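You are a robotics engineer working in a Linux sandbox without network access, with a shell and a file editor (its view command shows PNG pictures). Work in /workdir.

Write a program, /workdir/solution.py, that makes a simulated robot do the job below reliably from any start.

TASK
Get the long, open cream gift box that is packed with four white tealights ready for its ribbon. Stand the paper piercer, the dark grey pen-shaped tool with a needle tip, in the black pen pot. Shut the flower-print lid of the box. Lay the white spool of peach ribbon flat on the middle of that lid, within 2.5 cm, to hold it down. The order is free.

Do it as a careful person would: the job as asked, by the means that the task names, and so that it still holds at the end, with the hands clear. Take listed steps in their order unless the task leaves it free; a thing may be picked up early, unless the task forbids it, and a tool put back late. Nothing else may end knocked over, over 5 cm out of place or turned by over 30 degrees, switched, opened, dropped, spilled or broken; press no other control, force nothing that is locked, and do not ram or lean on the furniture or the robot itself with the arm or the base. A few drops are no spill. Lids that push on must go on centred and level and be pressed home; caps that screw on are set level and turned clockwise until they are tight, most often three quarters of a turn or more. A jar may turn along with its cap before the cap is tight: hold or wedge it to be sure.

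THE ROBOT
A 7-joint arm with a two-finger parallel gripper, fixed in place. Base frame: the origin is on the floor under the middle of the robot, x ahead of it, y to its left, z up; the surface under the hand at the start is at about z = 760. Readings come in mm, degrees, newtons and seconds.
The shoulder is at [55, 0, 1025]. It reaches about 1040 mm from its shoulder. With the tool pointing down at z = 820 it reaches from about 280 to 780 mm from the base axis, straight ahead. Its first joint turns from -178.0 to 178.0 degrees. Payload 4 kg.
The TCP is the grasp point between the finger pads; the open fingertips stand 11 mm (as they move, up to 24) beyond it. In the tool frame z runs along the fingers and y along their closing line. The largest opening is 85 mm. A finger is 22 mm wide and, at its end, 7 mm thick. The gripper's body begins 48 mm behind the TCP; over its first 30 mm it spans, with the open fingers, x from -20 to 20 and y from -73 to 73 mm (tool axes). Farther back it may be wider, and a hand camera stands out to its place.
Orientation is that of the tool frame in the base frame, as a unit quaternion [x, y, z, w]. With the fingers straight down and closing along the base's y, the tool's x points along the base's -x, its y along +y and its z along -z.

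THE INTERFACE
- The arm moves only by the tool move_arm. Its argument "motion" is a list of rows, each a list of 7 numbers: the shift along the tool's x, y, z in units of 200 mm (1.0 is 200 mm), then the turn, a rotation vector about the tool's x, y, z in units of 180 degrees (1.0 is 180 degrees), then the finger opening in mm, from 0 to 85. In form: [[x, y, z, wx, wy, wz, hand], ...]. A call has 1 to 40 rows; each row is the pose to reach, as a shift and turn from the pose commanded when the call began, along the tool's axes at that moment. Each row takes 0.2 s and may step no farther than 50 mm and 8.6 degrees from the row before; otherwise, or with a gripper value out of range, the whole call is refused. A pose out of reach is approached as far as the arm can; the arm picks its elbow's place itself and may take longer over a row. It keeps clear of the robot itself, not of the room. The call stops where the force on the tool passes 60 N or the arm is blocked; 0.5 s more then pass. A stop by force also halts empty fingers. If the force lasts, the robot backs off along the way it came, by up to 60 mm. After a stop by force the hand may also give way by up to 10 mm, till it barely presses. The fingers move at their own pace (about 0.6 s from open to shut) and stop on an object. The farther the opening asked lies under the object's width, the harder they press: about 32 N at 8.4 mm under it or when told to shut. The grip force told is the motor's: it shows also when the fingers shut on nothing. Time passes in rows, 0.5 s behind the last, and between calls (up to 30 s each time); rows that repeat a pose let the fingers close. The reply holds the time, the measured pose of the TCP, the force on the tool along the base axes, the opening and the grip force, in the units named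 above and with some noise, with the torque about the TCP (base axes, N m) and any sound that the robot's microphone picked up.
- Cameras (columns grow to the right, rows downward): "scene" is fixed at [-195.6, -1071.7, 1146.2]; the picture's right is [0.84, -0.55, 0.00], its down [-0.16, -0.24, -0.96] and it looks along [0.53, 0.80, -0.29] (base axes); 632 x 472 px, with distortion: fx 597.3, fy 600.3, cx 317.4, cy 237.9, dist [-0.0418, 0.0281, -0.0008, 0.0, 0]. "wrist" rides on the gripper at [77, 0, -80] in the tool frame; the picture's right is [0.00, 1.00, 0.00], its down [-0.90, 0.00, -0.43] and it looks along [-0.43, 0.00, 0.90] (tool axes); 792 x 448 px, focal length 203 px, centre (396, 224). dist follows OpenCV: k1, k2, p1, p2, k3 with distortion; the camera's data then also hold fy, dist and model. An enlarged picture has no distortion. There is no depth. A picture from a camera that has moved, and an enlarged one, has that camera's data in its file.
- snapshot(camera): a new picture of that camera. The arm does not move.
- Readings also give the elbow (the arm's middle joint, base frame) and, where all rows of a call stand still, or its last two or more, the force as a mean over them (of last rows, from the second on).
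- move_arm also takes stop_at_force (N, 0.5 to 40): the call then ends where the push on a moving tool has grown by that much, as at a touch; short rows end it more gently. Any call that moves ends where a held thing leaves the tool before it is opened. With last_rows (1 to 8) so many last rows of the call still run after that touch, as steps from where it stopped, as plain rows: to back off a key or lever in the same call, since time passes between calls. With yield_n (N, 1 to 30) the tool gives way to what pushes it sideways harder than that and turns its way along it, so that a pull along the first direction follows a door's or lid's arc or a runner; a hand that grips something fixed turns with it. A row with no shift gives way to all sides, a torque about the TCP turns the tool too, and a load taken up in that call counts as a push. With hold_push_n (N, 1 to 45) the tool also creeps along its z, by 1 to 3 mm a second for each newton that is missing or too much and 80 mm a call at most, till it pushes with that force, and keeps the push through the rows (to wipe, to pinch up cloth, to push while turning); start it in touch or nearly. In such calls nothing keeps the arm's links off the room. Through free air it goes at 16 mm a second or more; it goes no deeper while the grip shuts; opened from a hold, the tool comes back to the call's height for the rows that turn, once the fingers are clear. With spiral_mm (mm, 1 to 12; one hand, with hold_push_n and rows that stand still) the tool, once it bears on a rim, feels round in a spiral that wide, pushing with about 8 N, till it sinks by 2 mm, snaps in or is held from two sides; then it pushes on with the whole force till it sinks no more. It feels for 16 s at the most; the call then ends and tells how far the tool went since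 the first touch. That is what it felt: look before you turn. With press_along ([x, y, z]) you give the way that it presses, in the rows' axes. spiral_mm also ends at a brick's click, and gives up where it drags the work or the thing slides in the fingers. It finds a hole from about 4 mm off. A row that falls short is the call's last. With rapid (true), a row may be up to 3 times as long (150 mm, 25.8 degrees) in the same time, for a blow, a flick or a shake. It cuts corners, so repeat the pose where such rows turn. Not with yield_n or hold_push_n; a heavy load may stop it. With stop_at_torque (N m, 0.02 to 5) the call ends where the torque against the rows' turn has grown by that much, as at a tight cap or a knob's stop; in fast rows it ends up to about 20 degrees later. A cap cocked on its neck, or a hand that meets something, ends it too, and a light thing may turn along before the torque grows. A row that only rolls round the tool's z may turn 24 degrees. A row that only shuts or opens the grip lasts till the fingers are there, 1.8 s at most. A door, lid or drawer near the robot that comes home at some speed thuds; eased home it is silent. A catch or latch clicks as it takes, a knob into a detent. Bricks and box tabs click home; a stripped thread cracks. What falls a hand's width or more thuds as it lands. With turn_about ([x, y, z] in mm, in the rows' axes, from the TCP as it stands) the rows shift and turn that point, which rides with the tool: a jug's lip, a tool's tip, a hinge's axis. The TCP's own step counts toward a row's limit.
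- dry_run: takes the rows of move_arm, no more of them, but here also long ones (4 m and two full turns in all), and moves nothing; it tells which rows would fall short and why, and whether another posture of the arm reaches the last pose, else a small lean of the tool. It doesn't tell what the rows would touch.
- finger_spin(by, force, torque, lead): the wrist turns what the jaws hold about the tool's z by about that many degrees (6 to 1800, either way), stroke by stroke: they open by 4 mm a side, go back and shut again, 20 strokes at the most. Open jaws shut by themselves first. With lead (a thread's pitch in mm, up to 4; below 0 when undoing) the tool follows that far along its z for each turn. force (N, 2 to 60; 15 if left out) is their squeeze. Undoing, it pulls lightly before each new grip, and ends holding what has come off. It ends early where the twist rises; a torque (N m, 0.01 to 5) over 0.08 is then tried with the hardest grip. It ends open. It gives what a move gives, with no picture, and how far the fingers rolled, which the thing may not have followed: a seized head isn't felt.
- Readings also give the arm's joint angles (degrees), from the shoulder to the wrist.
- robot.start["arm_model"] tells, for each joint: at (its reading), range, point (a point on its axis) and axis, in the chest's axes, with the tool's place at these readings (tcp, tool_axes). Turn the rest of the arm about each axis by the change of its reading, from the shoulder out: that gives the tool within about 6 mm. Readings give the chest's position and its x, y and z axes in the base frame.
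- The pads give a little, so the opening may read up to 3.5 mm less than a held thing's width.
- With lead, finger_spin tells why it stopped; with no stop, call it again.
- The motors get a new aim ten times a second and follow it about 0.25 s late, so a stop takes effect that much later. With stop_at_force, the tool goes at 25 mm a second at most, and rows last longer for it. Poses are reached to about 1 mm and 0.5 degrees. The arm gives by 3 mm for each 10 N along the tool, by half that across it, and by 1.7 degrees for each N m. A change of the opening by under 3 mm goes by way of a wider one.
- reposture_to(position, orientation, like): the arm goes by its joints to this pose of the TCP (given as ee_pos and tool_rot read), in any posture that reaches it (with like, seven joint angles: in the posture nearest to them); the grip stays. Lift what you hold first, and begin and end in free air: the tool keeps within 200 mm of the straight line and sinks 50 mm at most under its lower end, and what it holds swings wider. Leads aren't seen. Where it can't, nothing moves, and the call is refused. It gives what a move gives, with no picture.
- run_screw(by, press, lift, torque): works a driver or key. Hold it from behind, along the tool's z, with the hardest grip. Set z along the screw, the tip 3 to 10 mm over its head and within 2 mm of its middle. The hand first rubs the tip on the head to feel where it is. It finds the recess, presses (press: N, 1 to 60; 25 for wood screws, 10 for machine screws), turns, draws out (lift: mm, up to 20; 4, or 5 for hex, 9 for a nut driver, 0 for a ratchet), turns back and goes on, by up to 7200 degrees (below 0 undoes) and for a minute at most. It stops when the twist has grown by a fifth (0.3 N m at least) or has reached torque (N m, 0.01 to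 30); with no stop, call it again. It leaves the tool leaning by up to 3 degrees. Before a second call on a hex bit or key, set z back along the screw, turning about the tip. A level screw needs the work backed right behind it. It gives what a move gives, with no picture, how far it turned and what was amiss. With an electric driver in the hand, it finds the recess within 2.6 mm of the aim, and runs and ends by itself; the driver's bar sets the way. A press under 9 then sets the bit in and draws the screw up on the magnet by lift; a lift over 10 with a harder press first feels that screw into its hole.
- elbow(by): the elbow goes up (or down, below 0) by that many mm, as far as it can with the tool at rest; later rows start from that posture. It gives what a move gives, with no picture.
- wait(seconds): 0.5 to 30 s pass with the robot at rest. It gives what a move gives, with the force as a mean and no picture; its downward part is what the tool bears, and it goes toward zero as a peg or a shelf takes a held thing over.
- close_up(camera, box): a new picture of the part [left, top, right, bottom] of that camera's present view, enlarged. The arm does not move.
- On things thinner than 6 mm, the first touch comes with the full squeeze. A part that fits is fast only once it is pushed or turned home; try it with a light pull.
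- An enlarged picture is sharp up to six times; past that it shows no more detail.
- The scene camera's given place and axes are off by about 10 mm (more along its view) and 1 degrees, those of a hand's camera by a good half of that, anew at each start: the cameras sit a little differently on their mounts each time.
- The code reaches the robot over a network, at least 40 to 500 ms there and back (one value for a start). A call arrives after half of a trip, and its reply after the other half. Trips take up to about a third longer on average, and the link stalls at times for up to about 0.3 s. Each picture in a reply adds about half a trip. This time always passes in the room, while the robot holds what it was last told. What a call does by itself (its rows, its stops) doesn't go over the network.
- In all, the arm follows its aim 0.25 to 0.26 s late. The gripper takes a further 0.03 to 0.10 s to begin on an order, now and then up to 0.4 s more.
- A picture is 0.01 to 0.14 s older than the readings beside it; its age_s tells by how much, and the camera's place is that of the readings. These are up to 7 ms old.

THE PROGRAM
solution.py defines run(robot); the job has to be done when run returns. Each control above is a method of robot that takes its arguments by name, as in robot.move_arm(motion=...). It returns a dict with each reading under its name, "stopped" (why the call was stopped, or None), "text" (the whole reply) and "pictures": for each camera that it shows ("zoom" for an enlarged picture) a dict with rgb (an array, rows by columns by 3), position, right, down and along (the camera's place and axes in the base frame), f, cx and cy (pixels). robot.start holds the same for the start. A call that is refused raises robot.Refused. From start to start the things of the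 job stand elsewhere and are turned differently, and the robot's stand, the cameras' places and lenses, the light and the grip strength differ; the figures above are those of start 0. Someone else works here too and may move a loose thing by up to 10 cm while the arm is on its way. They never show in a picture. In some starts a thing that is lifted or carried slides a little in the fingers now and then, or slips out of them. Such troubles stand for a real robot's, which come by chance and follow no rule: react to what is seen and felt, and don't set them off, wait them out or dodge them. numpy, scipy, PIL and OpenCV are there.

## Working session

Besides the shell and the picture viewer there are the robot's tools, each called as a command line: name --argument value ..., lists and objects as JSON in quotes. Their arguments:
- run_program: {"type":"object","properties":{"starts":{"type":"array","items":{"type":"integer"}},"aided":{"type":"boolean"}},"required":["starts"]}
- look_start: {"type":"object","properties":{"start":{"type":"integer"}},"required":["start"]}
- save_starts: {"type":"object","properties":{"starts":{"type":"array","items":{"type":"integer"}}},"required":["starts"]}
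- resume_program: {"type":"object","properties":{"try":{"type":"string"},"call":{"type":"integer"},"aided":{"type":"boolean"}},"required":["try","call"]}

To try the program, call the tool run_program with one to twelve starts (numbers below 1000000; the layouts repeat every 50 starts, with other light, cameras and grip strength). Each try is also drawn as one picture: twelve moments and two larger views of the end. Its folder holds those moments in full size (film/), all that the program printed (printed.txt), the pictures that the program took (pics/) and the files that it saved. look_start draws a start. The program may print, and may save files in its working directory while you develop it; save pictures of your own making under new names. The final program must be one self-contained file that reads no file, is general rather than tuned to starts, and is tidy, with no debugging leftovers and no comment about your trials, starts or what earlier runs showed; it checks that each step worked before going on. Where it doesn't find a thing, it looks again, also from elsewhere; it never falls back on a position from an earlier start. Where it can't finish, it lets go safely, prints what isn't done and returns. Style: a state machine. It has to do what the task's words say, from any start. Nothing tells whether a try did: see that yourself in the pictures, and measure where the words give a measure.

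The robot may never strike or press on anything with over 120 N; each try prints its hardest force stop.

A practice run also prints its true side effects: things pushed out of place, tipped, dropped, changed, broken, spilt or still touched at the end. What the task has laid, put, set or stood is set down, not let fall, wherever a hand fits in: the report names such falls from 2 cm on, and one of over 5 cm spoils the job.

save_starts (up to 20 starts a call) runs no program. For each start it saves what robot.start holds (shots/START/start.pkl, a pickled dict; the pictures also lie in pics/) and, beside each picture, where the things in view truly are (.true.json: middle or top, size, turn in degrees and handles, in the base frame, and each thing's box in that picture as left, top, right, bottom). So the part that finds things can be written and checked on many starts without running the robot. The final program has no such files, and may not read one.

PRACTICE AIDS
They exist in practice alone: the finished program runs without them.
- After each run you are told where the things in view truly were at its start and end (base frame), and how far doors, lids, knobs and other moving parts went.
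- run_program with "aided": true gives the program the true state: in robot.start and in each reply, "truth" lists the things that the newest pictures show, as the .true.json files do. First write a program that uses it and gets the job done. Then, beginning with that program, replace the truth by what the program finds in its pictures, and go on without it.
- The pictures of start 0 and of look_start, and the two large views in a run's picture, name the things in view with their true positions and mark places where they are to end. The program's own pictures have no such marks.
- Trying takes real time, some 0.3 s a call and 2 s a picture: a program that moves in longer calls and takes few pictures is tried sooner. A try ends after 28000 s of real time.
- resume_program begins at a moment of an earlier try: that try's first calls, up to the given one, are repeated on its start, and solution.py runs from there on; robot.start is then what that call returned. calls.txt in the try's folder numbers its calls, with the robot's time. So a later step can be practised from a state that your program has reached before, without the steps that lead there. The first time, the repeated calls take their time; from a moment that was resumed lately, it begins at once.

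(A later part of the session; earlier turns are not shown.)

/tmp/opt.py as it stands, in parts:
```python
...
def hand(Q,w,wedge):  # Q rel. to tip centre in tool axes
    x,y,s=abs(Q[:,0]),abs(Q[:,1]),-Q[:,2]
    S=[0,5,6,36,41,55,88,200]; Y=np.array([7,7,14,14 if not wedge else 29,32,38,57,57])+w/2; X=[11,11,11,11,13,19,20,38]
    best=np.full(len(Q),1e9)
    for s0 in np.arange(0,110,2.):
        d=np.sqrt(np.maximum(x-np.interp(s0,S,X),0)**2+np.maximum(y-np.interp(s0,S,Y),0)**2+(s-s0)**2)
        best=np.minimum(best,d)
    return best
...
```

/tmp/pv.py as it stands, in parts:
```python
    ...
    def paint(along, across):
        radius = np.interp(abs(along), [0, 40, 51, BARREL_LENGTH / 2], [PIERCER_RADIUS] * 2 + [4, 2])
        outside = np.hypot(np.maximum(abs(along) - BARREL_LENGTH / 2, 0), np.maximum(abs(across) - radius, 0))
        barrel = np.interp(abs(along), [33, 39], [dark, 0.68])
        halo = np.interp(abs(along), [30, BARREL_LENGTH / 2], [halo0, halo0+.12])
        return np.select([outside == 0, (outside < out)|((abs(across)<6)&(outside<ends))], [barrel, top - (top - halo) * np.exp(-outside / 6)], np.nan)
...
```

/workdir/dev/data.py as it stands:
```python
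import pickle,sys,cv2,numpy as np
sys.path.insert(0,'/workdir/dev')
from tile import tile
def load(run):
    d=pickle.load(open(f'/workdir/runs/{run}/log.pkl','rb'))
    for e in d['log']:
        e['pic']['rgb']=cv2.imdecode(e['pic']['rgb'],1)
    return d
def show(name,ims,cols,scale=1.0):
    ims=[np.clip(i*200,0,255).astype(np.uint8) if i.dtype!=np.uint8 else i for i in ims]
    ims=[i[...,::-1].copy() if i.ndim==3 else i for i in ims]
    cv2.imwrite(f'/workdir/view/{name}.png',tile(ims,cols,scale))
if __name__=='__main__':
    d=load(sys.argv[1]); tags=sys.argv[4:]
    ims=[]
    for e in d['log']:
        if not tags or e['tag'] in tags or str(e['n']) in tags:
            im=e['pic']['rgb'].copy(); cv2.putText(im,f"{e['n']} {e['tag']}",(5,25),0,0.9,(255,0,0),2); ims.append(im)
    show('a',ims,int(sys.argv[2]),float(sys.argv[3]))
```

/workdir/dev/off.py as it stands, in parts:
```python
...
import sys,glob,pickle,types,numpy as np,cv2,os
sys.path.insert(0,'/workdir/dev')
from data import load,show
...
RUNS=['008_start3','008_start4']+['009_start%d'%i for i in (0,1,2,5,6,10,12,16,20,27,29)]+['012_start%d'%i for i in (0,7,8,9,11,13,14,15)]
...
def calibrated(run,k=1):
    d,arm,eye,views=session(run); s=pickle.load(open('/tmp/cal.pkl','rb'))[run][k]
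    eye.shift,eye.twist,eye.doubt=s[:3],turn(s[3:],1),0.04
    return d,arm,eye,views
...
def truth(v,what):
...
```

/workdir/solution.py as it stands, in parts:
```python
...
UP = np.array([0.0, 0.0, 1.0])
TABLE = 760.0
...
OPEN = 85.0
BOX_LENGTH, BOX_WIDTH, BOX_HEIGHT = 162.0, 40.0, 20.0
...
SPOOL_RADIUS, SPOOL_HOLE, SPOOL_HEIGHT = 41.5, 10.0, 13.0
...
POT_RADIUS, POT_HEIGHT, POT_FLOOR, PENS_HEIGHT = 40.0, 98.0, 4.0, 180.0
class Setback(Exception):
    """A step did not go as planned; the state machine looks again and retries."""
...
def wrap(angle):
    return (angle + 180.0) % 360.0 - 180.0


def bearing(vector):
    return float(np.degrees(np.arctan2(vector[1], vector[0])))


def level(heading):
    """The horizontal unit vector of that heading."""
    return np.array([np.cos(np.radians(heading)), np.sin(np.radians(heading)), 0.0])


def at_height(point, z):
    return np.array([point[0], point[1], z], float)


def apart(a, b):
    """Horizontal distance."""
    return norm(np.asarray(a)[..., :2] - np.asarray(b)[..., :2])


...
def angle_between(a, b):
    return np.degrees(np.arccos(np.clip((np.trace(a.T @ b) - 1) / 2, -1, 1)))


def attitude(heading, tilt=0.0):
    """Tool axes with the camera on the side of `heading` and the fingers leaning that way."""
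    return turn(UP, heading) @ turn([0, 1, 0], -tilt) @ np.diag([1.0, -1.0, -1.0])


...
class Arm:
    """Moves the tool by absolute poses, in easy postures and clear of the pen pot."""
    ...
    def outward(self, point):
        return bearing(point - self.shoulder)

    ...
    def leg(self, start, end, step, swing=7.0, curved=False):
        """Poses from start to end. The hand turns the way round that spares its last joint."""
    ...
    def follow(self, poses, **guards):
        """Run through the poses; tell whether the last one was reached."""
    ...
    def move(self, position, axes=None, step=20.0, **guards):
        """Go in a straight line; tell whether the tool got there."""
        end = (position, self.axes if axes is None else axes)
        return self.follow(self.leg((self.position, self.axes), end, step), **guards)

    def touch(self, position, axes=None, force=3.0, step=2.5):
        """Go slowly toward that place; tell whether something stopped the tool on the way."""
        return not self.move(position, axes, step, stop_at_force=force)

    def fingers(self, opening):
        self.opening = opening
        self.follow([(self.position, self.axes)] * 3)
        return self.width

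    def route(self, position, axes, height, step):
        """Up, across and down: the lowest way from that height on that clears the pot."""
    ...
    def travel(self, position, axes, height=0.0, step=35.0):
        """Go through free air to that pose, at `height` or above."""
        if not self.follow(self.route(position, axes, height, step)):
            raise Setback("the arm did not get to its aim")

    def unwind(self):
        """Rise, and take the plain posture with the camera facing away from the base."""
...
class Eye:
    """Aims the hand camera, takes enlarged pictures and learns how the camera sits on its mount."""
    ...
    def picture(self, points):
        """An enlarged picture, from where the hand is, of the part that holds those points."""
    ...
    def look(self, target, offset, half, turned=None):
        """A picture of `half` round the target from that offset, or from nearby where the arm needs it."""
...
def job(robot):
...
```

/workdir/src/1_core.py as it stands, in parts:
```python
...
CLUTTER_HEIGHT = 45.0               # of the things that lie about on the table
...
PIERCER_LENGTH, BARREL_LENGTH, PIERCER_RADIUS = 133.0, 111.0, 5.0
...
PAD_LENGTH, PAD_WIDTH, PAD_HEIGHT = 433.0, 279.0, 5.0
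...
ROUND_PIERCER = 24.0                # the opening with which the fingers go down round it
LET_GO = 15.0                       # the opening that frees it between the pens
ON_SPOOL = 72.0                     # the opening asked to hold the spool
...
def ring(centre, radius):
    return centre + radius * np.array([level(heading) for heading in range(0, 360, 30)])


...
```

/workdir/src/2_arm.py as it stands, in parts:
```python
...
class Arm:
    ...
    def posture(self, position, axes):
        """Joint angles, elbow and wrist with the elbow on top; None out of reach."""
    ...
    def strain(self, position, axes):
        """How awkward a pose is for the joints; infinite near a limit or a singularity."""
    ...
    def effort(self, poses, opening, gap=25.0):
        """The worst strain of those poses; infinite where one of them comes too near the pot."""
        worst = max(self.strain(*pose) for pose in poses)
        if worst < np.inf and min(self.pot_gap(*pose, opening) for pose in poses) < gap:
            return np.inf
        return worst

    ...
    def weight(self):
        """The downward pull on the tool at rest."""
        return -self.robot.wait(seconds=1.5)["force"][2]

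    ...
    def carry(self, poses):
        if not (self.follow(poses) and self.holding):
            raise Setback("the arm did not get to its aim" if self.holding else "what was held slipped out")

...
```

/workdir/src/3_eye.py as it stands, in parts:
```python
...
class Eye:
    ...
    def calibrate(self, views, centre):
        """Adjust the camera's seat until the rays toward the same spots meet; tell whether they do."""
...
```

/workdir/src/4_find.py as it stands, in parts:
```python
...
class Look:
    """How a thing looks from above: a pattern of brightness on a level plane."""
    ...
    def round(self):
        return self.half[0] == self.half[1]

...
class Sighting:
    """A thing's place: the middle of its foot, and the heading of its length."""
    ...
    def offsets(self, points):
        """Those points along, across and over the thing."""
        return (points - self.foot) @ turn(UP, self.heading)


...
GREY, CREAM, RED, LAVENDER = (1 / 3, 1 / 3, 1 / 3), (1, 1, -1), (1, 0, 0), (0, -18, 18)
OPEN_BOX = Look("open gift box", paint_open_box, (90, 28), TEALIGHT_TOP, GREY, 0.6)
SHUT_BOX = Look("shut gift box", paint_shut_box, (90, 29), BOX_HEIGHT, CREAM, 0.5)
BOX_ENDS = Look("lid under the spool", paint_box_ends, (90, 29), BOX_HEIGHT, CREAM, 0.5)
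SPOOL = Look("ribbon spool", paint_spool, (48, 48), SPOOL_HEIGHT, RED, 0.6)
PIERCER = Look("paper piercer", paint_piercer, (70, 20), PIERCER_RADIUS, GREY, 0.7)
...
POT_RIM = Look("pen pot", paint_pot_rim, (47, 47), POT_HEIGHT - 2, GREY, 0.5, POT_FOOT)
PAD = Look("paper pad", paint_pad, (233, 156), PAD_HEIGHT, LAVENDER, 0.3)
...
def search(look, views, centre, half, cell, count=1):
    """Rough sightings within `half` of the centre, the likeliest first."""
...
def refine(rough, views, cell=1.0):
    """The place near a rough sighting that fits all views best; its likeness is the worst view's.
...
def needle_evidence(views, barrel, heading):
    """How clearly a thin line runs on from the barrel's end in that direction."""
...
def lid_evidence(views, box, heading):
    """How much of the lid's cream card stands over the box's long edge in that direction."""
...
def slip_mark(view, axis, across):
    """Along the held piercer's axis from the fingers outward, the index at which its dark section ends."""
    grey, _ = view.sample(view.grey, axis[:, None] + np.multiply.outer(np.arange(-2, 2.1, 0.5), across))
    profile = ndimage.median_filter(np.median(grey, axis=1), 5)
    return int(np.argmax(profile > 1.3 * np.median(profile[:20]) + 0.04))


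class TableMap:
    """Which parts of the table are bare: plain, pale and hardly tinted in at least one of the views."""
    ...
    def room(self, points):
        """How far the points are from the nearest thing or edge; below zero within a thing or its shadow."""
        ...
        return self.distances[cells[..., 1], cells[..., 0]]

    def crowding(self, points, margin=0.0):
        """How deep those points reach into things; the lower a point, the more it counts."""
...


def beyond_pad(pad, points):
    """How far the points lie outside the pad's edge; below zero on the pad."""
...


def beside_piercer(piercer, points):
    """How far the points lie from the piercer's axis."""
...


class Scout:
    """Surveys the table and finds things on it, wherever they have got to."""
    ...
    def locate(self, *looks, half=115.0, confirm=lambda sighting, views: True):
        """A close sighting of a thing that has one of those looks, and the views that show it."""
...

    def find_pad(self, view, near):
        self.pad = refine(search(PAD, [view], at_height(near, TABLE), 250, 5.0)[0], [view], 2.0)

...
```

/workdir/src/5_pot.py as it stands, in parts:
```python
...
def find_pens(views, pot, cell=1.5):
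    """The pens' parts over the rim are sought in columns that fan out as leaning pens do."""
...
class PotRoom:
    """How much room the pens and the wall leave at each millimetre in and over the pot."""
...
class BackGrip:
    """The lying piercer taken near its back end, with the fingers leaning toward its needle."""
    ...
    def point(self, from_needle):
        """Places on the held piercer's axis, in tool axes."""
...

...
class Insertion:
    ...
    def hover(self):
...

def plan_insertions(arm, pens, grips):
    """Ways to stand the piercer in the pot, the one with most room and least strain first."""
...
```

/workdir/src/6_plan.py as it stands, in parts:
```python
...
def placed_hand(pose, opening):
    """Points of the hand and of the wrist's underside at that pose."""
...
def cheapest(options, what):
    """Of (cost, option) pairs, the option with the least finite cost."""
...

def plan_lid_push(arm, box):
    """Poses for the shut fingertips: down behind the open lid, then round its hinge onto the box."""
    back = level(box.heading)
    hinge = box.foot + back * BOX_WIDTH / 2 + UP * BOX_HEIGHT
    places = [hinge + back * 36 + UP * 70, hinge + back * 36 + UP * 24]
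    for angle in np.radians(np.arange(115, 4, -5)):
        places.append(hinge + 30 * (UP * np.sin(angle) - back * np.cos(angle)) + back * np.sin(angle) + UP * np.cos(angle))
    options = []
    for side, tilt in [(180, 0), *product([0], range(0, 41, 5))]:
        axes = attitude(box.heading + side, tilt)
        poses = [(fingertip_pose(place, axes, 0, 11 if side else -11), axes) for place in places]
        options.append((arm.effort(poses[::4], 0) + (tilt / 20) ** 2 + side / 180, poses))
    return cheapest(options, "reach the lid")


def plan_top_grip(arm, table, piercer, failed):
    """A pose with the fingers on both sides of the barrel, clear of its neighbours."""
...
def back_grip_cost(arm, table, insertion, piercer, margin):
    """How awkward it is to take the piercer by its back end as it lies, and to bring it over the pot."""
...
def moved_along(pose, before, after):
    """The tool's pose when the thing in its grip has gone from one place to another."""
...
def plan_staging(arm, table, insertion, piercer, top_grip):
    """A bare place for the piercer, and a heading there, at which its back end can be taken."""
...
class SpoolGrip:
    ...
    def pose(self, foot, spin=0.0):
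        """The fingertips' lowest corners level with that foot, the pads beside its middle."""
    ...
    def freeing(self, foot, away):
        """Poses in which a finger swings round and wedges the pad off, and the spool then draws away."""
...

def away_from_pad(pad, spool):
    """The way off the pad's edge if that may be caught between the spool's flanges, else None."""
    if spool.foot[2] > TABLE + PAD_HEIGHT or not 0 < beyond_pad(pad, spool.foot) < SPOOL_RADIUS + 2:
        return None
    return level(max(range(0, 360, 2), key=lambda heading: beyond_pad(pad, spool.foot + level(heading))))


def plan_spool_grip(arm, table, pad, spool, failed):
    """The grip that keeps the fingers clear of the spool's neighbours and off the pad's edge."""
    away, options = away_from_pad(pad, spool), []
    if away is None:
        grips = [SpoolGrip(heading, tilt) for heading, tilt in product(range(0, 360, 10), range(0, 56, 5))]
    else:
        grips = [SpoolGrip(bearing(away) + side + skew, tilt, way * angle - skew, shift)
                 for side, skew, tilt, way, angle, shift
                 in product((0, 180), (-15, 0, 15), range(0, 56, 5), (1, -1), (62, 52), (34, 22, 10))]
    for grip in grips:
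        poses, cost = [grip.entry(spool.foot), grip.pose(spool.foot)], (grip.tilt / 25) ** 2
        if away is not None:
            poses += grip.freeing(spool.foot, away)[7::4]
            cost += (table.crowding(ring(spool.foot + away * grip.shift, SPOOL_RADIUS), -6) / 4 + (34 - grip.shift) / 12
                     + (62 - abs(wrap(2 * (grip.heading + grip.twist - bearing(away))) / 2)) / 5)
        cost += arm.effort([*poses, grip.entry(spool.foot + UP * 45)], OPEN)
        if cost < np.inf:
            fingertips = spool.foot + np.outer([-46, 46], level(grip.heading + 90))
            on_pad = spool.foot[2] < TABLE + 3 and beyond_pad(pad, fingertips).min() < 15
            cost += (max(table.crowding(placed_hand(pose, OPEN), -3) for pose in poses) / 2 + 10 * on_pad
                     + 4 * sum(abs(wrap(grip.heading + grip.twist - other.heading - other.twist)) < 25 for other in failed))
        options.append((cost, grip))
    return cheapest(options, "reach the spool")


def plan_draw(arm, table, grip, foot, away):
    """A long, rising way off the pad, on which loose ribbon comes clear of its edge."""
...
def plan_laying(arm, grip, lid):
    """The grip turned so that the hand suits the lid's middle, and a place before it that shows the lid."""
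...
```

```bash
cd /workdir; python - <<'E'
p='src/6_plan.py'; s=open(p).read()
s=s.replace('''def plan_lid_push(arm, box):
    """Poses for the shut fingertips: down behind the open lid, then round its hinge onto the box."""
    back = level(box.heading)
''','''def plan_lid_push(arm, box, hinge_side):
    """Poses for the shut fingertips: down behind the open lid, then round its hinge onto the box."""
    back = level(hinge_side)
''').replace('attitude(box.heading + side, tilt)','attitude(hinge_side + side, tilt)')
s=s.replace('''def away_from_pad(pad, spool):
    """The way off the pad's edge if that may be caught between the spool's flanges, else None."""
    if spool.foot[2] > TABLE + PAD_HEIGHT or not 0 < beyond_pad(pad, spool.foot) < SPOOL_RADIUS + 2:''','''def away_from_pad(pad, spool, margin):
    """The way off the pad's edge if that may be caught between the spool's flanges, else None."""
    if spool.foot[2] > TABLE + PAD_HEIGHT or not 0 < beyond_pad(pad, spool.foot) < SPOOL_RADIUS + margin:''')
s=s.replace('''def plan_spool_grip(arm, table, pad, spool, failed):''','''def plan_spool_grip(arm, table, pad, spool, away, failed):''').replace('''    away, options = away_from_pad(pad, spool), []
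''','''    options = []
''')
open(p,'w').write(s)
E
cat > src/7_job.py <<'E'


# --------------------------------------------------------------------------
# The state machine
# --------------------------------------------------------------------------

SURVEY = "surveying the table"
LID = "shutting the lid"
PIERCER_IN_POT = "standing the piercer in the pot"
SPOOL_ON_LID = "laying the spool on the lid"
PATIENCE = {SURVEY: 4, LID: 6, PIERCER_IN_POT: 16, SPOOL_ON_LID: 10}


def needle_end(piercer, views):
    """How clearly the needle shows, and the heading of the end at which it does."""
    return max((needle_evidence(views, piercer, heading), heading)
               for heading in (piercer.heading, piercer.heading + 180))


def is_piercer(sighting, views):
    return sighting.likeness > 0.85 or (sighting.likeness > PIERCER.enough and needle_end(sighting, views)[0] > 0.02)


class Job:
    """Each state is a method that returns the next one. A setback leads to `recover`."""

    def __init__(self, robot):
        self.robot = robot
        self.arm = Arm(robot)
        self.eye = Eye(robot, self.arm)
        self.scout = Scout(self.arm, self.eye)
        self.step, self.done, self.setbacks = SURVEY, set(), Counter()
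        self.box = self.piercer = self.spool = None
        self.hinge_side = None
        self.whole_table = self.nearby = None
        self.insertion = self.spool_grip = None
        self.just_shifted = False
        self.in_hand = None         # the look of what is held, and the pose at which it was taken
        self.failed_pinches, self.failed_insertions, self.failed_spool_grips = [], [], []

    def run(self):
        state = self.choose_step
        while state and self.setbacks.total() <= sum(PATIENCE.values()):
            try:
                state = state()
            except (Setback, self.robot.Refused) as trouble:
                print(f"While {self.step}: {trouble}.")
                self.setbacks[self.step] += 1
                state = self.recover
        undone = [step for step in (LID, PIERCER_IN_POT, SPOOL_ON_LID) if step not in self.done]
        print(f"Not done: {'; '.join(undone)}." if undone else "The box is ready for its ribbon.")

    # ---- between the steps

    def choose_step(self):
        """The first step that is still to do, has what it needs, and has not been given up."""
        for step, needs, state in ((SURVEY, set(), self.survey),
                                   (LID, {SURVEY}, self.shut_lid),
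                                   (PIERCER_IN_POT, {SURVEY}, self.measure_pot),
                                   (SPOOL_ON_LID, {LID}, self.find_spool)):
            if step not in self.done and needs <= self.done and self.setbacks[step] < PATIENCE[step]:
                self.step = step
                return state
        return self.withdraw

    def step_done(self):
        self.done.add(self.step)
        return self.choose_step

    def recover(self):
        """Put back whatever is still held, or note where it was lost, and clear the hand."""
        arm = self.arm
        if self.in_hand:
            look, (position, axes) = self.in_hand
            if arm.holding and apart(arm.position, position) + angle_between(arm.axes, axes) > 5:
                arm.follow(arm.route(arm.pose, (position + UP * CLUTTER_HEIGHT, axes), step=25))
            if arm.holding:
                arm.touch(position - UP * 5, axes, force=5, step=4)
            self.scout.places[look.name] = at_height(arm.position, TABLE + 3)
        self.release(OPEN if arm.opening > ROUND_PIERCER else ROUND_PIERCER, UP * 50)
        self.just_shifted = False
        arm.unwind()
        return self.choose_step

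    def withdraw(self):
        self.arm.unwind()

    def release(self, opening, retreat):
        self.arm.fingers(opening)
        self.in_hand, self.arm.load = None, np.zeros((0, 4))
        self.arm.move(self.arm.position + retreat, step=7)
        self.arm.opening = OPEN

    def confirm_place(self, sighting, half, least_likeness, along, across):
        """A last look, from right where the hand is, that the thing is still within those bounds."""
        view = self.eye.picture(ring(sighting.foot + UP * sighting.look.height, half))
        seen = refine(sighting, [view])
        if seen.likeness < least_likeness or np.any(abs(sighting.offsets(seen.foot)[:2]) > [along, across]):
            raise Setback(f"the {sighting.look.name} is no longer where it was")

    # ---- getting to know the table

    def survey(self):
        """Picture the table, learn the camera's seat over the box, and find the pad and the pot."""
        arm, eye, scout = self.arm, self.eye, self.scout
        scout.survey()
        box, overview = max(((search(OPEN_BOX, [view], *scout.area, 3.0)[0], view) for view in scout.overviews),
                            key=lambda pair: pair[0].likeness)
        out = arm.outward(box.foot)
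        views = [eye.look(box.foot, UP * 330 + level(out + side) * 80 - level(out) * 40, 200, turned)
                 for turned, side in ((70, -100), (0, 180), (-70, 100))]
        if not eye.calibrate([overview, *views], box.foot):
            raise Setback("the pictures do not agree")
        scout.find_pad(box.foot)
        self.find_pot()
        return self.step_done

    def find_pot(self, half=90.0):
        self.arm.pot = None
        pot, views = self.scout.locate(POT_RIM, half=half)
        self.arm.pot = at_height(pot.foot, TABLE)
        return views

    # ---- the lid

    def lid_is_shut(self):
        """Find the box and the side of its hinge, and tell whether the lid lies flat on it."""
        box, views = self.scout.locate(OPEN_BOX, SHUT_BOX)
        sides = (box.heading + 90, box.heading - 90)
        if box.look is OPEN_BOX:
            self.eye.calibrate(views, box.foot)
            box = refine(box, views)
            self.hinge_side = max(sides, key=lambda side: lid_evidence(views, box, side))
        else:
            known = self.arm.outward(box.foot) if self.hinge_side is None else self.hinge_side
            self.hinge_side = min(sides, key=lambda side: abs(wrap(side - known)))
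        self.box = self.scout.settled(box, BOX_HEIGHT)
        return box.look is SHUT_BOX and box.foot[2] < self.box.foot[2] + 4

    def shut_lid(self):
        if self.lid_is_shut():
            return self.step_done
        arm = self.arm
        hover, behind, *arc = plan_lid_push(arm, self.box, self.hinge_side)
        arm.opening = 0
        arm.travel(*hover)
        if arm.touch(*behind, step=5):
            raise Setback("something is in the way behind the lid")
        arm.follow(arc, stop_at_force=5)
        arm.touch(arm.position - UP * 8, step=1.5)
        self.release(0, UP * 50)
        return self.check_lid

    def check_lid(self):
        if not self.lid_is_shut():
            raise Setback("the lid is not shut")
        return self.step_done

    # ---- the piercer

    def measure_pot(self):
        """See the pens from several sides, and choose a way between them."""
        if self.insertion is None:
            arm = self.arm
            views = self.find_pot()[:1]
            out, middle = arm.outward(arm.pot), arm.pot + UP * 115
            views += [self.eye.look(middle, UP * 200 + level(out + side) * 150, 90) for side in range(110, 251, 35)]
            arm.pot = at_height(refine(Sighting(POT_RIM, arm.pot, 0.0), views).foot, TABLE)
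            plans = plan_insertions(arm, PotRoom(arm.pot, find_pens(views, arm.pot)), (BackGrip(60), BackGrip(50)))
            self.insertion = cheapest(
                [(rank + 1000 * sum(angle_between(plan.axes, axes) < 25 for axes in self.failed_insertions), plan)
                 for rank, plan in enumerate(plans)], "reach into the pot")
        return self.find_piercer

    def find_piercer(self):
        """Find it, and decide whether it can be taken by its back end as it lies."""
        arm, scout = self.arm, self.scout
        try:
            piercer, views = scout.locate(PIERCER, half=110, confirm=is_piercer)
        except Setback:
            if apart(scout.places.get(PIERCER.name, arm.shoulder), arm.pot) < POT_RADIUS + 25:
                print("The piercer slipped over the pot and lies nowhere on the table.")
                return self.check_pot
            raise
        evidence, heading = needle_end(piercer, views)
        piercer = self.piercer = scout.settled(replace(piercer, heading=heading), 4)
        self.nearby = TableMap(views, piercer.foot, 130, 2.0, 0.16)
        self.nearby.mark(bare=beside_piercer(piercer, self.nearby.points) < 16)
        table = self.whole_table = TableMap(scout.overviews, *scout.area, 4.0, 0.09)
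        table.mark(bare=beside_piercer(piercer, table.points) < 22, taken=beyond_pad(scout.pad, table.points) < 0)
        if evidence > 0.02 and back_grip_cost(arm, table, self.insertion, piercer, 10) < np.inf:
            return self.take_piercer
        if self.just_shifted:
            raise Setback("the piercer does not lie ready")
        return self.shift_piercer

    def pinch_piercer(self, position, axes):
        arm = self.arm
        arm.opening = ROUND_PIERCER
        arm.travel(position + UP * 45, axes, TABLE + 130)
        self.confirm_place(self.piercer, 80, 0.6, along=9, across=4.5)
        if not arm.touch(position + UP * 10, step=5):
            arm.touch(position - UP * 7)
        if arm.position[2] > position[2] + 6:
            self.failed_pinches.append(position)
            raise Setback("something is in the way of the fingers")
        if not 7 < arm.fingers(0) < 13:
            self.failed_pinches.append(position)
            raise Setback("the fingers missed the piercer")
        self.in_hand = PIERCER, arm.pose

    def shift_piercer(self):
        """Take it from above, and lay it where the hand can come at its back end."""
        arm = self.arm
        top_grip = plan_top_grip(arm, self.nearby, self.piercer, self.failed_pinches)
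        staged = plan_staging(arm, self.whole_table, self.insertion, self.piercer, top_grip)
        self.pinch_piercer(*top_grip)
        ends = self.piercer.foot + np.outer([-45, 0, 60], level(self.piercer.heading))
        arm.load = np.column_stack([(ends - arm.position) @ arm.axes, [18] * 3])
        position, axes = moved_along(top_grip, self.piercer, staged)
        arm.carry(arm.route(arm.pose, (position + UP * 20, axes), arm.position[2] + CLUTTER_HEIGHT - 4, 25))
        arm.touch(position - UP * 7)
        self.scout.places[PIERCER.name] = at_height(staged.foot, TABLE)
        self.release(ROUND_PIERCER, UP * 50)
        self.just_shifted = True
        return self.find_piercer

    def piercer_mark(self):
        """How far from the fingers the piercer's dark section seems to end; any slip changes that."""
        position, axes = self.arm.pose
        axis = self.insertion.grip.point(np.arange(85.0, -20.0, -1.0)) @ axes.T + position
        return slip_mark(self.eye.picture(axis), axis, axes[:, 1])

    def take_piercer(self):
        """Take it by its back end, swing it upright and bring it over the pot."""
        arm, grip = self.arm, self.insertion.grip
        self.pinch_piercer(*grip.pose(self.piercer))
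        arm.load = np.array([(*grip.point(0), 8), (*grip.point(60), 10)])
        mark = self.piercer_mark()
        raising = grip.raising(arm.position, self.piercer.heading)
        for poses in (raising, arm.route(raising[-1], self.insertion.hover, step=25)):
            arm.carry(poses)
            if abs(self.piercer_mark() - mark) > 6:
                raise Setback("the piercer has slid in the fingers")
        return self.stand_piercer

    def lower_between_pens(self, plan):
        """Feel the way down, stepping aside where something stops it; tell whether the floor is near."""
        arm = self.arm
        arm.touch(plan.position + UP * 30, plan.axes, step=5)
        for tries, aside in enumerate([np.zeros(3), *ring(np.zeros(3), 4)[[0, 6, 3, 9, 1, 7, 4, 10]]]):
            if tries:
                arm.move(arm.position + UP * 10, plan.axes, step=5)
                arm.touch(at_height(plan.position + aside, arm.position[2]), force=4)
            arm.touch(plan.position + aside - UP * 4, plan.axes, force=2.5)
            if not arm.holding:
                raise Setback("what was held slipped out")
            if arm.position[2] - plan.position[2] < min(8 + 3 * tries, 17):
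                return True
        return False

    def stand_piercer(self):
        arm, pot = self.arm, Sighting(POT_RIM, self.arm.pot, 0.0)
        plan, self.insertion = self.insertion, None
        try:
            self.confirm_place(pot, 70, 0.35, along=5, across=5)
            if not self.lower_between_pens(plan):
                self.failed_insertions.append(plan.axes)
                raise Setback("the pens are in the way")
            self.confirm_place(pot, 65, 0.2, along=12, across=12)
        except Setback:
            arm.move(at_height(arm.position, plan.hover[0][2]), step=10)
            arm.pot = None
            raise
        self.release(LET_GO, UP * 100)
        return self.check_pot

    def check_pot(self):
        """The pot must stand upright, and no piercer may lie beside it."""
        views = self.find_pot(half=130)
        stray = refine(search(PIERCER, views, self.arm.pot, 110, 2.0)[0], views)
        if is_piercer(stray, views):
            self.scout.places[PIERCER.name] = stray.foot
            raise Setback("the piercer lies outside the pot")
        return self.step_done

    # ---- the spool

    def find_spool(self):
        scout = self.scout
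        if self.arm.pot is None:
            self.find_pot()
        self.arm.unwind()
        scout.find_pad(scout.pad.foot)
        spool, views = scout.locate(SPOOL, half=135)
        self.spool = scout.settled(spool, 5)
        self.nearby = TableMap(views, spool.foot, 140, 2.0, 0.16)
        self.nearby.mark(bare=apart(self.nearby.points, spool.foot) < SPOOL_RADIUS + 9)
        return self.take_spool

    def take_spool(self):
        arm, spool, pad, failed = self.arm, self.spool, self.scout.pad, self.failed_spool_grips
        away = away_from_pad(pad, spool, 2 + 2 * len(failed))
        grip = self.spool_grip = plan_spool_grip(arm, self.nearby, pad, spool, away, failed)
        entry, axes = grip.entry(spool.foot)
        position = grip.pose(spool.foot)[0]
        arm.travel(entry + UP * 45, axes, TABLE + 110)
        self.confirm_place(spool, 70, 0.55, along=4.5, across=4.5)
        failed.append(grip)
        if arm.touch(entry, step=5) and arm.position[2] > entry[2] + 2:
            raise Setback("something is in the way of the fingers")
        arm.touch(at_height(position, entry[2]), force=8, step=4)
        arm.touch(position - UP * 2, step=1.5)
        arm.move(at_height(position, arm.position[2] + 1))
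        if not 79 < arm.fingers(ON_SPOOL) < 84.5:
            raise Setback("the fingers missed the spool")
        self.in_hand = SPOOL, arm.pose
        arm.load = np.array([(*(spool.foot + UP * 6 - arm.position) @ arm.axes, SPOOL_RADIUS)])
        foot = spool.foot + arm.position - position
        if away is None:
            first, second = grip.pose(foot + UP * 20), grip.pose(at_height(foot, TABLE + CLUTTER_HEIGHT + 5))
        else:
            if not arm.follow(grip.freeing(foot, away), stop_at_force=20):
                raise Setback("the spool does not come off the pad's edge")
            self.in_hand = SPOOL, arm.pose
            first, second = plan_draw(arm, self.nearby, grip, foot + away * grip.shift + UP * 3, away)
        arm.carry(arm.leg(arm.pose, first, 5))
        if arm.weight() > 2.4:
            arm.move(*self.in_hand[1], step=5)
            raise Setback("the pad comes up with the spool")
        arm.carry(arm.leg(arm.pose, second, 10))
        failed.pop()
        return self.lay_spool

    def lay_spool(self):
        """See once more where the lid is, and lower the spool onto its middle by touch."""
        arm = self.arm
        grip, before = plan_laying(arm, self.spool_grip, self.box.foot + UP * BOX_HEIGHT)
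        arm.carry(arm.route(arm.pose, before, step=25))
        rim = ring(np.zeros(3), SPOOL_RADIUS + 4)
        held = arm.load[0, :3] + np.vstack([rim + UP * 9, rim - UP * 9]) @ arm.axes
        view = self.eye.picture(ring(self.box.foot + UP * BOX_HEIGHT, 125), [held])
        box = refine(search(SHUT_BOX, [view], self.box.foot, 45, 2.0)[0], [view])
        if box.likeness < SHUT_BOX.enough:
            self.done.discard(LID)
            raise Setback("the shut box is no longer where it was")
        self.box = box
        position, axes = grip.pose(box.foot + UP * BOX_HEIGHT)
        arm.carry(arm.route(arm.pose, (position + UP * 18, axes), arm.position[2], 20))
        if not arm.touch(position - UP * 9) or arm.position[2] > position[2] + 14:
            arm.move(position + UP * 30)
            raise Setback("the spool does not meet the lid")
        self.scout.places.update({SPOOL.name: box.foot + UP * BOX_HEIGHT, SHUT_BOX.name: box.foot})
        self.release(OPEN, (UP - level(grip.heading)) * 25)
        return self.check_spool

    def check_spool(self):
        """The spool must lie on the middle of the lid, and the lid flat on the box."""
        spool, views = self.scout.locate(SPOOL, half=125)
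        box = refine(search(BOX_ENDS, views, self.box.foot, 45, 2.0)[0], views)
        if box.likeness < BOX_ENDS.enough:
            raise Setback("the shut lid does not show under the spool")
        along, across, height = box.offsets(spool.foot)
        if abs(along) > 15 or abs(across) > 10 or abs(height - BOX_HEIGHT) > 9:
            raise Setback("the spool is not on the middle of the lid")
        return self.step_done


def run(robot):
    Job(robot).run()
E
python - <<'E'
p='/workdir/src/4_find.py'; s=open(p).read()
i=s.index('    def find_pad')
s=s[:i]+'''    def find_pad(self, near):
        view = self.eye.overview(self.arm.outward(near))
        self.pad = refine(search(PAD, [view], at_height(near, TABLE), 250, 5.0)[0], [view], 2.0)

    def settled(self, sighting, slack):
        """That sighting, set on the table or the pad unless it is more than `slack` above them."""
        ground = TABLE + PAD_HEIGHT * (beyond_pad(self.pad, sighting.foot) < 0)
        if sighting.foot[2] > ground + slack:
            return sighting
        return replace(sighting, foot=at_height(sighting.foot, ground))
'''
s=s.replace('Look("open gift box"','Look("gift box"').replace('Look("shut gift box"','Look("gift box"').replace('Look("lid under the spool"','Look("gift box"')
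open(p,'w').write(s)
E
cat > dev/spy.py <<'E'


# ---- development only: logging of calls ----
import pickle, time, traceback
class Spy:
    def __init__(s,robot):
        s._r=robot; s.start=robot.start; s.Refused=robot.Refused; s.log=[]; s.out=open('trace.txt','w'); s.last=robot.start; s.tag=''; s.n=0
    def say(s,*a): print(*a,file=s.out,flush=True)
    def __getattr__(s,name):
        def call(**kw):
            s.n+=1
            try: r=getattr(s._r,name)(**kw)
            except s._r.Refused as e: s.say(s.n,name,'REFUSED',e); raise
            if r.get('pictures'):
                for c,p in r['pictures'].items():
                    p=dict(p); p['rgb']=cv2.imencode('.png',p['rgb'])[1]
                    s.log.append(dict(n=s.n,tag=s.tag,camera=kw.get('camera'),pic=p,seat=(s.job.eye.shift,s.job.eye.twist),**{k:s.last[k] for k in('ee_pos','tool_rot','width','t')}))
                s.say(s.n,'pic')
            elif 'ee_pos' in r:
                s.last=r
                s.say(s.n,name[:4],len(kw.get('motion',[])),'t',r['t'],r['ee_pos'],'F',r['force'],'w',r['width'],np.round(r['joint angles']).astype(int).tolist(),str(r['stopped'] or '')[:60])
            return r
        return call
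    def save(s):
        pickle.dump(dict(start=dict(s.start),log=s.log),open('log.pkl','wb')); s.out.close()
def brief(x):
    if isinstance(x,Sighting): return f'<{x.look.name}/{x.look.paint.__name__[6:]} {x.foot.round(1).tolist()} h{x.heading:.1f} L{x.likeness:.2f}>'
    if isinstance(x,Insertion): return f'<tilt {x.grip.tilt} pos {x.position.round().tolist()} head {bearing(-x.axes[:,1])+90:.0f} room {x.room:.1f}>'
    if isinstance(x,np.ndarray): return str(x.round(1).tolist()) if x.size<5 else '..'
    if isinstance(x,(list,tuple)): return '['+' '.join(brief(i) for i in x[:3])+']'
    if isinstance(x,(float,np.floating)): return f'{x:.3f}'
    return str(x)[:100]
def run(robot):
    spy=Spy(robot); G=globals()
    def traced(f,name):
        def g(*a,**k):
            t=time.process_time(); r=f(*a,**k); spy.say('     ',name,brief(r),f'{time.process_time()-t:.1f}s'); return r
        return g
    for n in 'refine search needle_end slip_mark lid_evidence plan_insertions plan_top_grip plan_staging plan_spool_grip plan_laying away_from_pad'.split(): G[n]=traced(G[n],n)
    Eye.calibrate=traced(Eye.calibrate,'calibrate'); Arm.weight=traced(Arm.weight,'weight')
    def staged(f,name):
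        def g(self):
            spy.tag=name; spy.say('--',name)
            try: return f(self)
            except Setback as e: spy.say('!! SETBACK',e); raise
        return g
    for n in 'recover survey shut_lid check_lid measure_pot find_piercer shift_piercer take_piercer stand_piercer check_pot find_spool take_spool lay_spool check_spool'.split(): setattr(Job,n,staged(getattr(Job,n),n))
    try: spy.job=Job(spy); spy.job.run()
    finally: spy.save()
E
cat > dev/build.sh <<'E'
#!/bin/sh
cd /workdir
if [ "$1" = final ]; then cat src/[1-7]*.py > solution.py; else cat src/[1-7]*.py dev/spy.py > solution.py; fi
python -c "import ast;ast.parse(open('solution.py').read())" && wc -l solution.py
E
chmod +x dev/build.sh; dev/build.sh
cat > /tmp/t3.py <<'E'
import sys; sys.path.insert(0,'/workdir/dev')
from off import *
import time
for run in RUNS[int(sys.argv[1])::2]:
  try:
    d,arm,eye,views=calibrated(run); vs=views('survey')[:3]
    B=truth(vs[-1],'box'); t=time.time()
    v=min(vs,key=lambda v:abs(wrap(arm.outward(v.place)-arm.outward(B.foot))))
    pad=refine(search(PAD,[v],at_height(B.foot,760),250,5)[0],[v],2.0)
    pv=views('pot'); arm.pot=truth(pv[-1],'pot').foot
    plan_lid_push(arm,B,B.heading)
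    ins=plan_insertions(arm,PotRoom(arm.pot,find_pens(pv,arm.pot)),(BackGrip(60),BackGrip(50)))[0]
    nv=views('piercer')[:3]; P=truth(nv[0],'piercer')
    near=TableMap(nv,P.foot,130,2.0,0.16); near.mark(bare=beside_piercer(P,near.points)<16)
    table=TableMap(vs,np.array([450,-400,763.]),620,4.0,0.09); table.mark(bare=beside_piercer(P,table.points)<22,taken=beyond_pad(pad,table.points)<0)
    t=time.time(); tg=plan_top_grip(arm,near,P,[]); t1=time.time()-t
    o=f"{run} top {P.offsets(tg[0])[0]:.0f} tilt {np.degrees(np.arccos(-tg[1][2,2])):.0f} {t1:.1f}s"
    t=time.time(); st=plan_staging(arm,table,ins,P,tg); o+=f" | stage {st.foot[:2].round()} h{st.heading} pot {apart(st.foot,arm.pot):.0f} from {apart(st.foot,P.foot):.0f} cost {back_grip_cost(arm,table,ins,st,10):.1f} {time.time()-t:.1f}s"
    sv=views('spool')[:3] or views('survey')[:3]; S=truth(sv[0],'spool'); S=replace(S,foot=at_height(S.foot,765 if beyond_pad(pad,S.foot)<0 else 760))
    near=TableMap(sv,S.foot,140,2.0,0.16); near.mark(bare=apart(near.points,S.foot)<50)
    away=away_from_pad(pad,S,2); t=time.time(); g=plan_spool_grip(arm,near,pad,S,away,[])
    o+=f" | gap {beyond_pad(pad,S.foot)-41.5:.1f} out {arm.outward(S.foot):.0f} away {None if away is None else round(bearing(away))} grip {g.heading:.0f} {g.tilt} {g.twist} {g.shift} crowd {near.crowding(placed_hand(g.pose(S.foot),OPEN),-3):.0f} {time.time()-t:.1f}s"
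    if away is not None:
        a,b=plan_draw(arm,near,g,S.foot+away*g.shift+UP*3,away); o+=f" draw {bearing(b[0]-a[0]):.0f} {apart(a[0],b[0]):.0f}"
    arm.load=np.array([(0,0,5,41.5)]); o+=f" lay {plan_laying(arm,g,B.foot+UP*20)[0].heading:.0f}"
    print(o,flush=True)
  except Setback as e: print(o,'SETBACK',e,flush=True)
E
export OMP_NUM_THREADS=1; (timeout 550 python /tmp/t3.py 0 > /tmp/o0 2>&1 &  timeout 550 python /tmp/t3.py 1 > /tmp/o1 2>&1; wait); cat /tmp/o0 /tmp/o1
```

```text
1581 solution.py
008_start3 top -3 tilt 5 0.1s | stage [ 418. -348.] h240 pot 193 from 362 cost 2.8 0.7s | gap -119.3 out -5 away None grip 10 5 0.0 0.0 crowd 0 0.1s lay 0
009_start0 top -6 tilt 10 0.0s | stage [ 446. -236.] h60 pot 357 from 412 cost 2.5 0.8s | gap 8.2 out -43 away None grip 260 0 0.0 0.0 crowd 3 0.1s lay 280
009_start2 top -2 tilt 20 0.0s | stage [ 502. -348.] h60 pot 291 from 294 cost 3.4 0.7s | gap -66.4 out -9 away None grip 310 30 0.0 0.0 crowd 1 0.1s lay 280
009_start6 top -3 tilt 5 0.1s | stage [ 306. -320.] h210 pot 193 from 326 cost 2.5 0.4s | gap -97.3 out -56 away None grip 0 5 0.0 0.0 crowd 1 0.1s lay -20
009_start12 top -6 tilt 10 0.0s | stage [ 166. -432.] h195 pot 223 from 317 cost 2.7 0.4s | gap -119.6 out -57 away None grip 320 5 0.0 0.0 crowd 0 0.1s lay 310
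009_start20 top -6 tilt 10 0.1s | stage [ 446. -236.] h60 pot 381 from 412 cost 2.5 1.1s | gap -105.4 out -52 away None grip 350 0 0.0 0.0 crowd 1 0.1s lay 330
009_start29 top -3 tilt 5 0.1s | stage [  82. -544.] h15 pot 204 from 287 cost 2.3 0.8s | gap -73.3 out -50 away None grip 270 15 0.0 0.0 crowd 3 0.1s lay 290
012_start7 top -6 tilt 10 0.0s | stage [ 334. -320.] h60 pot 349 from 361 cost 2.9 1.1s | gap -3.4 out -49 away 46 grip 241 0 47 34 crowd 3 1.3s draw 61 175 lay 271
012_start9 top -6 tilt 10 0.1s | stage [ 418. -376.] h240 pot 207 from 333 cost 2.9 0.6s | gap -8.4 out -13 away 0 grip 0 40 -52 10 crowd 1 0.6s draw 90 175 lay 50
012_start13 top -3 tilt 5 0.1s | stage [  54. -544.] h15 pot 189 from 315 cost 2.9 0.3s | gap -4.3 out -44 away 44 grip 29 0 -47 34 crowd 5 1.2s draw 59 175 SETBACK there is no way to bring the spool over the lid
012_start15 top -6 tilt 10 0.1s | stage [ 390. -348.] h225 pot 264 from 297 cost 2.5 0.6s | gap -119.6 out -53 away None grip 310 10 0.0 0.0 crowd 0 0.1s lay 290
008_start4 top -3 tilt 5 0.1s | stage [ 390. -236.] h225 pot 226 from 375 cost 2.6 0.2s | gap -120.4 out -54 away None grip 310 5 0.0 0.0 crowd 0 0.1s lay 250
009_start1 top -6 tilt 10 0.0s | stage [ 390. -292.] h60 pot 334 from 389 cost 2.4 1.0s | gap 3.2 out -48 away None grip 240 5 0.0 0.0 crowd 1 0.2s lay 270
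009_start5 top -3 tilt 5 0.1s | stage [ 306. -320.] h240 pot 250 from 289 cost 3.3 0.3s | gap -8.6 out -52 away -44 grip -29 35 -67 34 crowd 4 0.7s draw 31 175 lay -129
009_start10 top -6 tilt 10 0.0s | stage [ 418. -264.] h60 pot 438 from 421 cost 3.2 1.0s | gap -69.5 out -59 away None grip 320 20 0.0 0.0 crowd 0 0.1s lay 310
009_start16 top -6 tilt 10 0.1s | stage [ 194. -488.] h15 pot 250 from 257 cost 2.8 0.8s | gap -75.1 out -51 away None grip 0 25 0.0 0.0 crowd 1 0.1s lay 10
009_start27 top -3 tilt 5 0.1s | stage [ 446. -208.] h240 pot 212 from 271 cost 2.6 0.7s | gap -71.0 out -9 away None grip 310 15 0.0 0.0 crowd 0 0.1s lay 330
012_start0 top -6 tilt 10 0.1s | stage [ 334. -348.] h210 pot 210 from 284 cost 2.5 0.4s | gap 8.3 out -43 away None grip 260 0 0.0 0.0 crowd 3 0.1s lay 280
012_start8 top 0 tilt 0 0.1s SETBACK there is no way to lay the piercer ready
012_start11 top -6 tilt 10 0.0s | stage [ 334. -320.] h60 pot 393 from 362 cost 2.7 1.1s | gap -75.5 out -57 away None grip 310 15 0.0 0.0 crowd 0 0.1s lay 300
012_start14 top 0 tilt 25 0.0s | stage [ 530. -180.] h60 pot 473 from 553 cost 2.8 1.2s | gap -121.7 out -56 away None grip 300 15 0.0 0.0 crowd 0 0.1s lay 260
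```

```bash
cd /workdir; cat > /tmp/l2.py <<'E'
import json,glob,numpy as np
for s in range(30):
    T={}
    for f in glob.glob(f'shots/{s}/**/*.true.json',recursive=True):
        d=json.load(open(f)); d=d if isinstance(d,list) else d.get('things',d)
        for t in d:
            if 'centre' in t or t['name'] not in T: T[t['name']]=t
    lid=T['flowered gift box lid']; back=np.cross(lid['axis'],[0,0,1]); mid=np.array(lid['pivot'])-20*back
    p=np.array(T['pen pot'].get('centre',T['pen pot'].get('top'))); q=p-mid
    print(s,'pot',p[:2],'r',round(np.hypot(p[0]-55,p[1])),'rel back',round(q@back),'along',round(q@np.array(lid['axis'])),'dist',round(np.hypot(*q[:2])),end=' | ' if s%2==0 else '\n')
E
python /tmp/l2.py; cat > /tmp/t4.py <<'E'
import sys; sys.path.insert(0,'/workdir/dev')
from off import *
run='012_start8'
d,arm,eye,views=calibrated(run); vs=views('survey')[:3]
B=truth(vs[-1],'box'); v=min(vs,key=lambda v:abs(wrap(arm.outward(v.place)-arm.outward(B.foot))))
pad=refine(search(PAD,[v],at_height(B.foot,760),250,5)[0],[v],2.0)
table=TableMap(vs,np.array([450,-400,763.]),620,4.0,0.09); table.mark(taken=beyond_pad(pad,table.points)<0)
im=np.dstack([np.clip(table.distances/100,0,1)]*3); im[table.distances<0]=[.5,0,0]
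show('a',[np.ascontiguousarray(im[::-1]).astype(np.float32)]+[v.colour for v in vs],2,0.8)
E
python /tmp/t4.py
```

```text
0 pot [ 132. -406.] r 413 rel back -272 along -31 dist 273 | 1 pot [  91. -441.] r 442 rel back -276 along -33 dist 278
2 pot [ 497. -639.] r 777 rel back -271 along -382 dist 469 | 3 pot [ 489. -527.] r 683 rel back -227 along -378 dist 442
4 pot [ 202. -361.] r 390 rel back -189 along 36 dist 192 | 5 pot [ 128. -496.] r 501 rel back -168 along -116 dist 205
6 pot [ 120. -371.] r 377 rel back -242 along 31 dist 244 | 7 pot [  55. -529.] r 529 rel back -257 along -127 dist 286
8 pot [ 340. -432.] r 518 rel back -306 along -266 dist 406 | 9 pot [ 463. -578.] r 707 rel back -242 along -325 dist 406
10 pot [ 110. -576.] r 579 rel back -185 along -135 dist 229 | 11 pot [  49. -590.] r 590 rel back -228 along -180 dist 290
12 pot [ -16. -560.] r 564 rel back -299 along -192 dist 354 | 13 pot [ 214. -444.] r 472 rel back -133 along -26 dist 135
14 pot [ 216. -534.] r 558 rel back -170 along -32 dist 173 | 15 pot [ 202. -534.] r 554 rel back -142 along -98 dist 172
16 pot [  31. -677.] r 677 rel back -204 along -313 dist 373 | 17 pot [  64. -508.] r 508 rel back -252 along -55 dist 257
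18 pot [ 370. -498.] r 589 rel back -289 along -337 dist 445 | 19 pot [ 436. -489.] r 620 rel back -223 along -340 dist 408
20 pot [ 125. -441.] r 447 rel back -258 along -64 dist 265 | 21 pot [ 380. -501.] r 597 rel back -320 along -283 dist 428
22 pot [ 493. -578.] r 725 rel back -214 along -331 dist 395 | 23 pot [ 362. -470.] r 561 rel back -292 along -308 dist 425
24 pot [ 407. -653.] r 742 rel back -264 along -398 dist 478 | 25 pot [ 188. -580.] r 595 rel back -167 along -85 dist 188
26 pot [  98. -584.] r 586 rel back -200 along -198 dist 281 | 27 pot [ 334. -388.] r 478 rel back -334 along -114 dist 353
28 pot [ 369. -456.] r 554 rel back -263 along -197 dist 330 | 29 pot [ 131. -346.] r 354 rel back -257 along 9 dist 256
```

View /workdir/view/a.png

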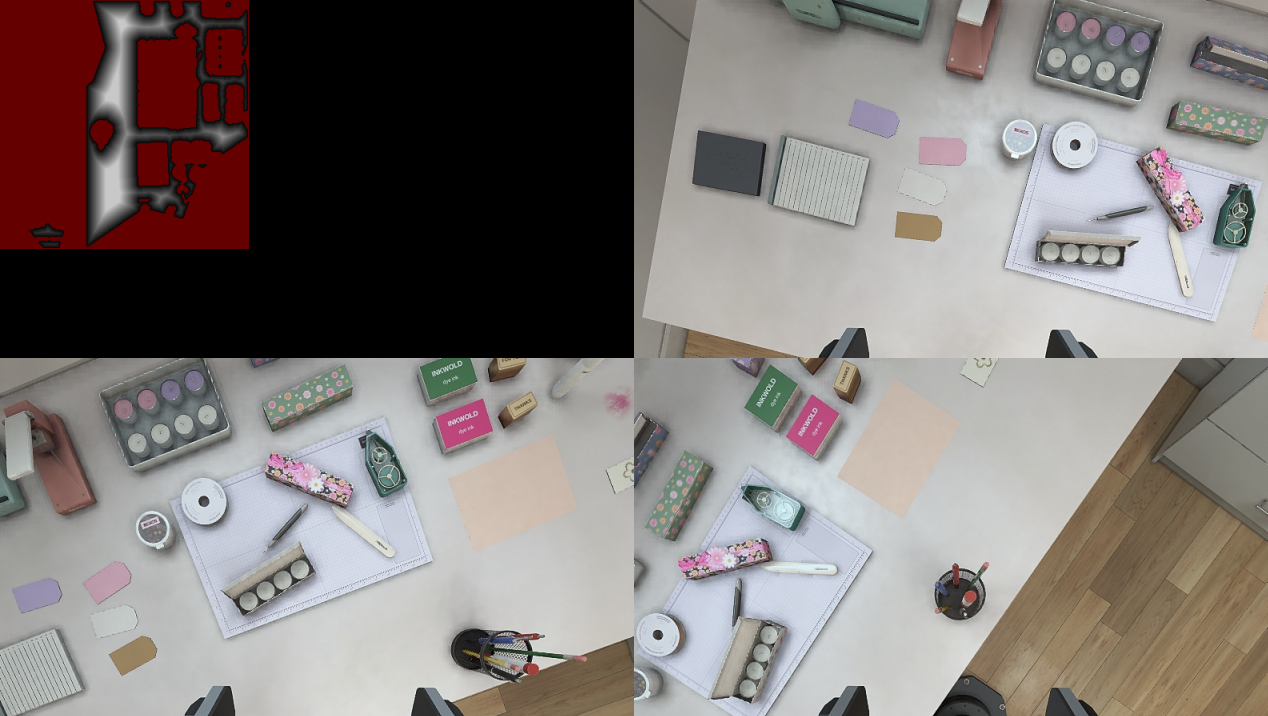

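```bash
cd /workdir; cat >> /tmp/t4.py <<'E'
pv=views('pot'); arm.pot=truth(pv[-1],'pot').foot
plans=plan_insertions(arm,PotRoom(arm.pot,find_pens(pv,arm.pot)),(BackGrip(60),BackGrip(50)))
print(arm.upper_arm,arm.forearm,arm.hand_length,arm.shoulder,d['start']['arm_model']['range'])
for ins in plans[:3]:
  print(ins.grip,ins.position,bearing(-ins.axes[:,1])+90,ins.room,arm.strain(*ins.hover),arm.posture(*ins.hover)[0])
ins=plans[0]; C=Counter()
spots = table.points[::7, ::7].reshape(-1, 3)
spots = spots[(table.room(spots) > 50) & (apart(spots, arm.pot) > 150) & (apart(spots, arm.pot) < 480)]
for spot, heading in product(spots, range(0, 360, 15)):
    if table.room(spot + np.outer([-190, -130, -65, 80], level(heading))).min() <= 35: C['room']+=1; continue
    st=Sighting(PIERCER, at_height(spot, TABLE), heading); grip=ins.grip; position,axes=grip.pose(st)
    if arm.strain(position,axes)==np.inf: C['grip']+=1; continue
    body = grip.point(np.arange(0, PIERCER_LENGTH, 20.0)) @ axes.T + position
    if table.crowding(np.vstack([body, placed_hand((position, axes), ROUND_PIERCER)]), 25) > 0: C['crowd']+=1; continue
    raising = grip.raising(position, heading)
    if max(arm.strain(*p) for p in raising)==np.inf: C['raise']+=1; continue
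    if arm.effort([(position, axes), (position + UP * 50, axes), *raising[4::4]], ROUND_PIERCER, 40)==np.inf: C['gap']+=1; continue
    r=arm.route(raising[-1], ins.hover); bad=[p for p in r if arm.strain(*p)==np.inf]
    if bad:
        C['route']+=1
        if C['route']%15==1: print(spot,heading,len(r),len(bad),bad[0][0],arm.posture(*bad[0])[0])
        continue
    C['ok']+=1
print(C)
E
python /tmp/t4.py
```

```text
420.77824325884535 314.44002607810603 309.50008077543373 [  59.9    0.1 1024.8] [[-175.0, 175.0], [-126.0, 126.0], [-175.0, 175.0], [2.0, 145.0], [-175.0, 175.0], [-117.0, 117.0], [-175.0, 175.0]]
BackGrip(tilt=60) [ 373.04 -420.16  894.71] 200.0 1.8501595258712769 0.8714090127937302 [-36.84  42.68   0.    47.66  30.32 107.99  61.66]
BackGrip(tilt=50) [ 368.49 -421.27  892.7 ] 200.0 1.8365249633789062 0.9245685283517487 [-35.49  44.4    0.    47.73  34.21 109.6   60.94]
BackGrip(tilt=50) [ 374.96 -419.46  890.49] 200.0 1.768721103668213 inf [-33.5   47.54   0.    45.29  38.02 112.65  60.46]
[ 334. -264.  763.] 240 22 10 [ 378.88 -308.8  1012.34] [-46.59  45.     0.    53.89  -3.92 113.26  -7.25]
Counter({'room': 2053, 'grip': 161, 'crowd': 105, 'raise': 35, 'gap': 31, 'route': 15})
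```

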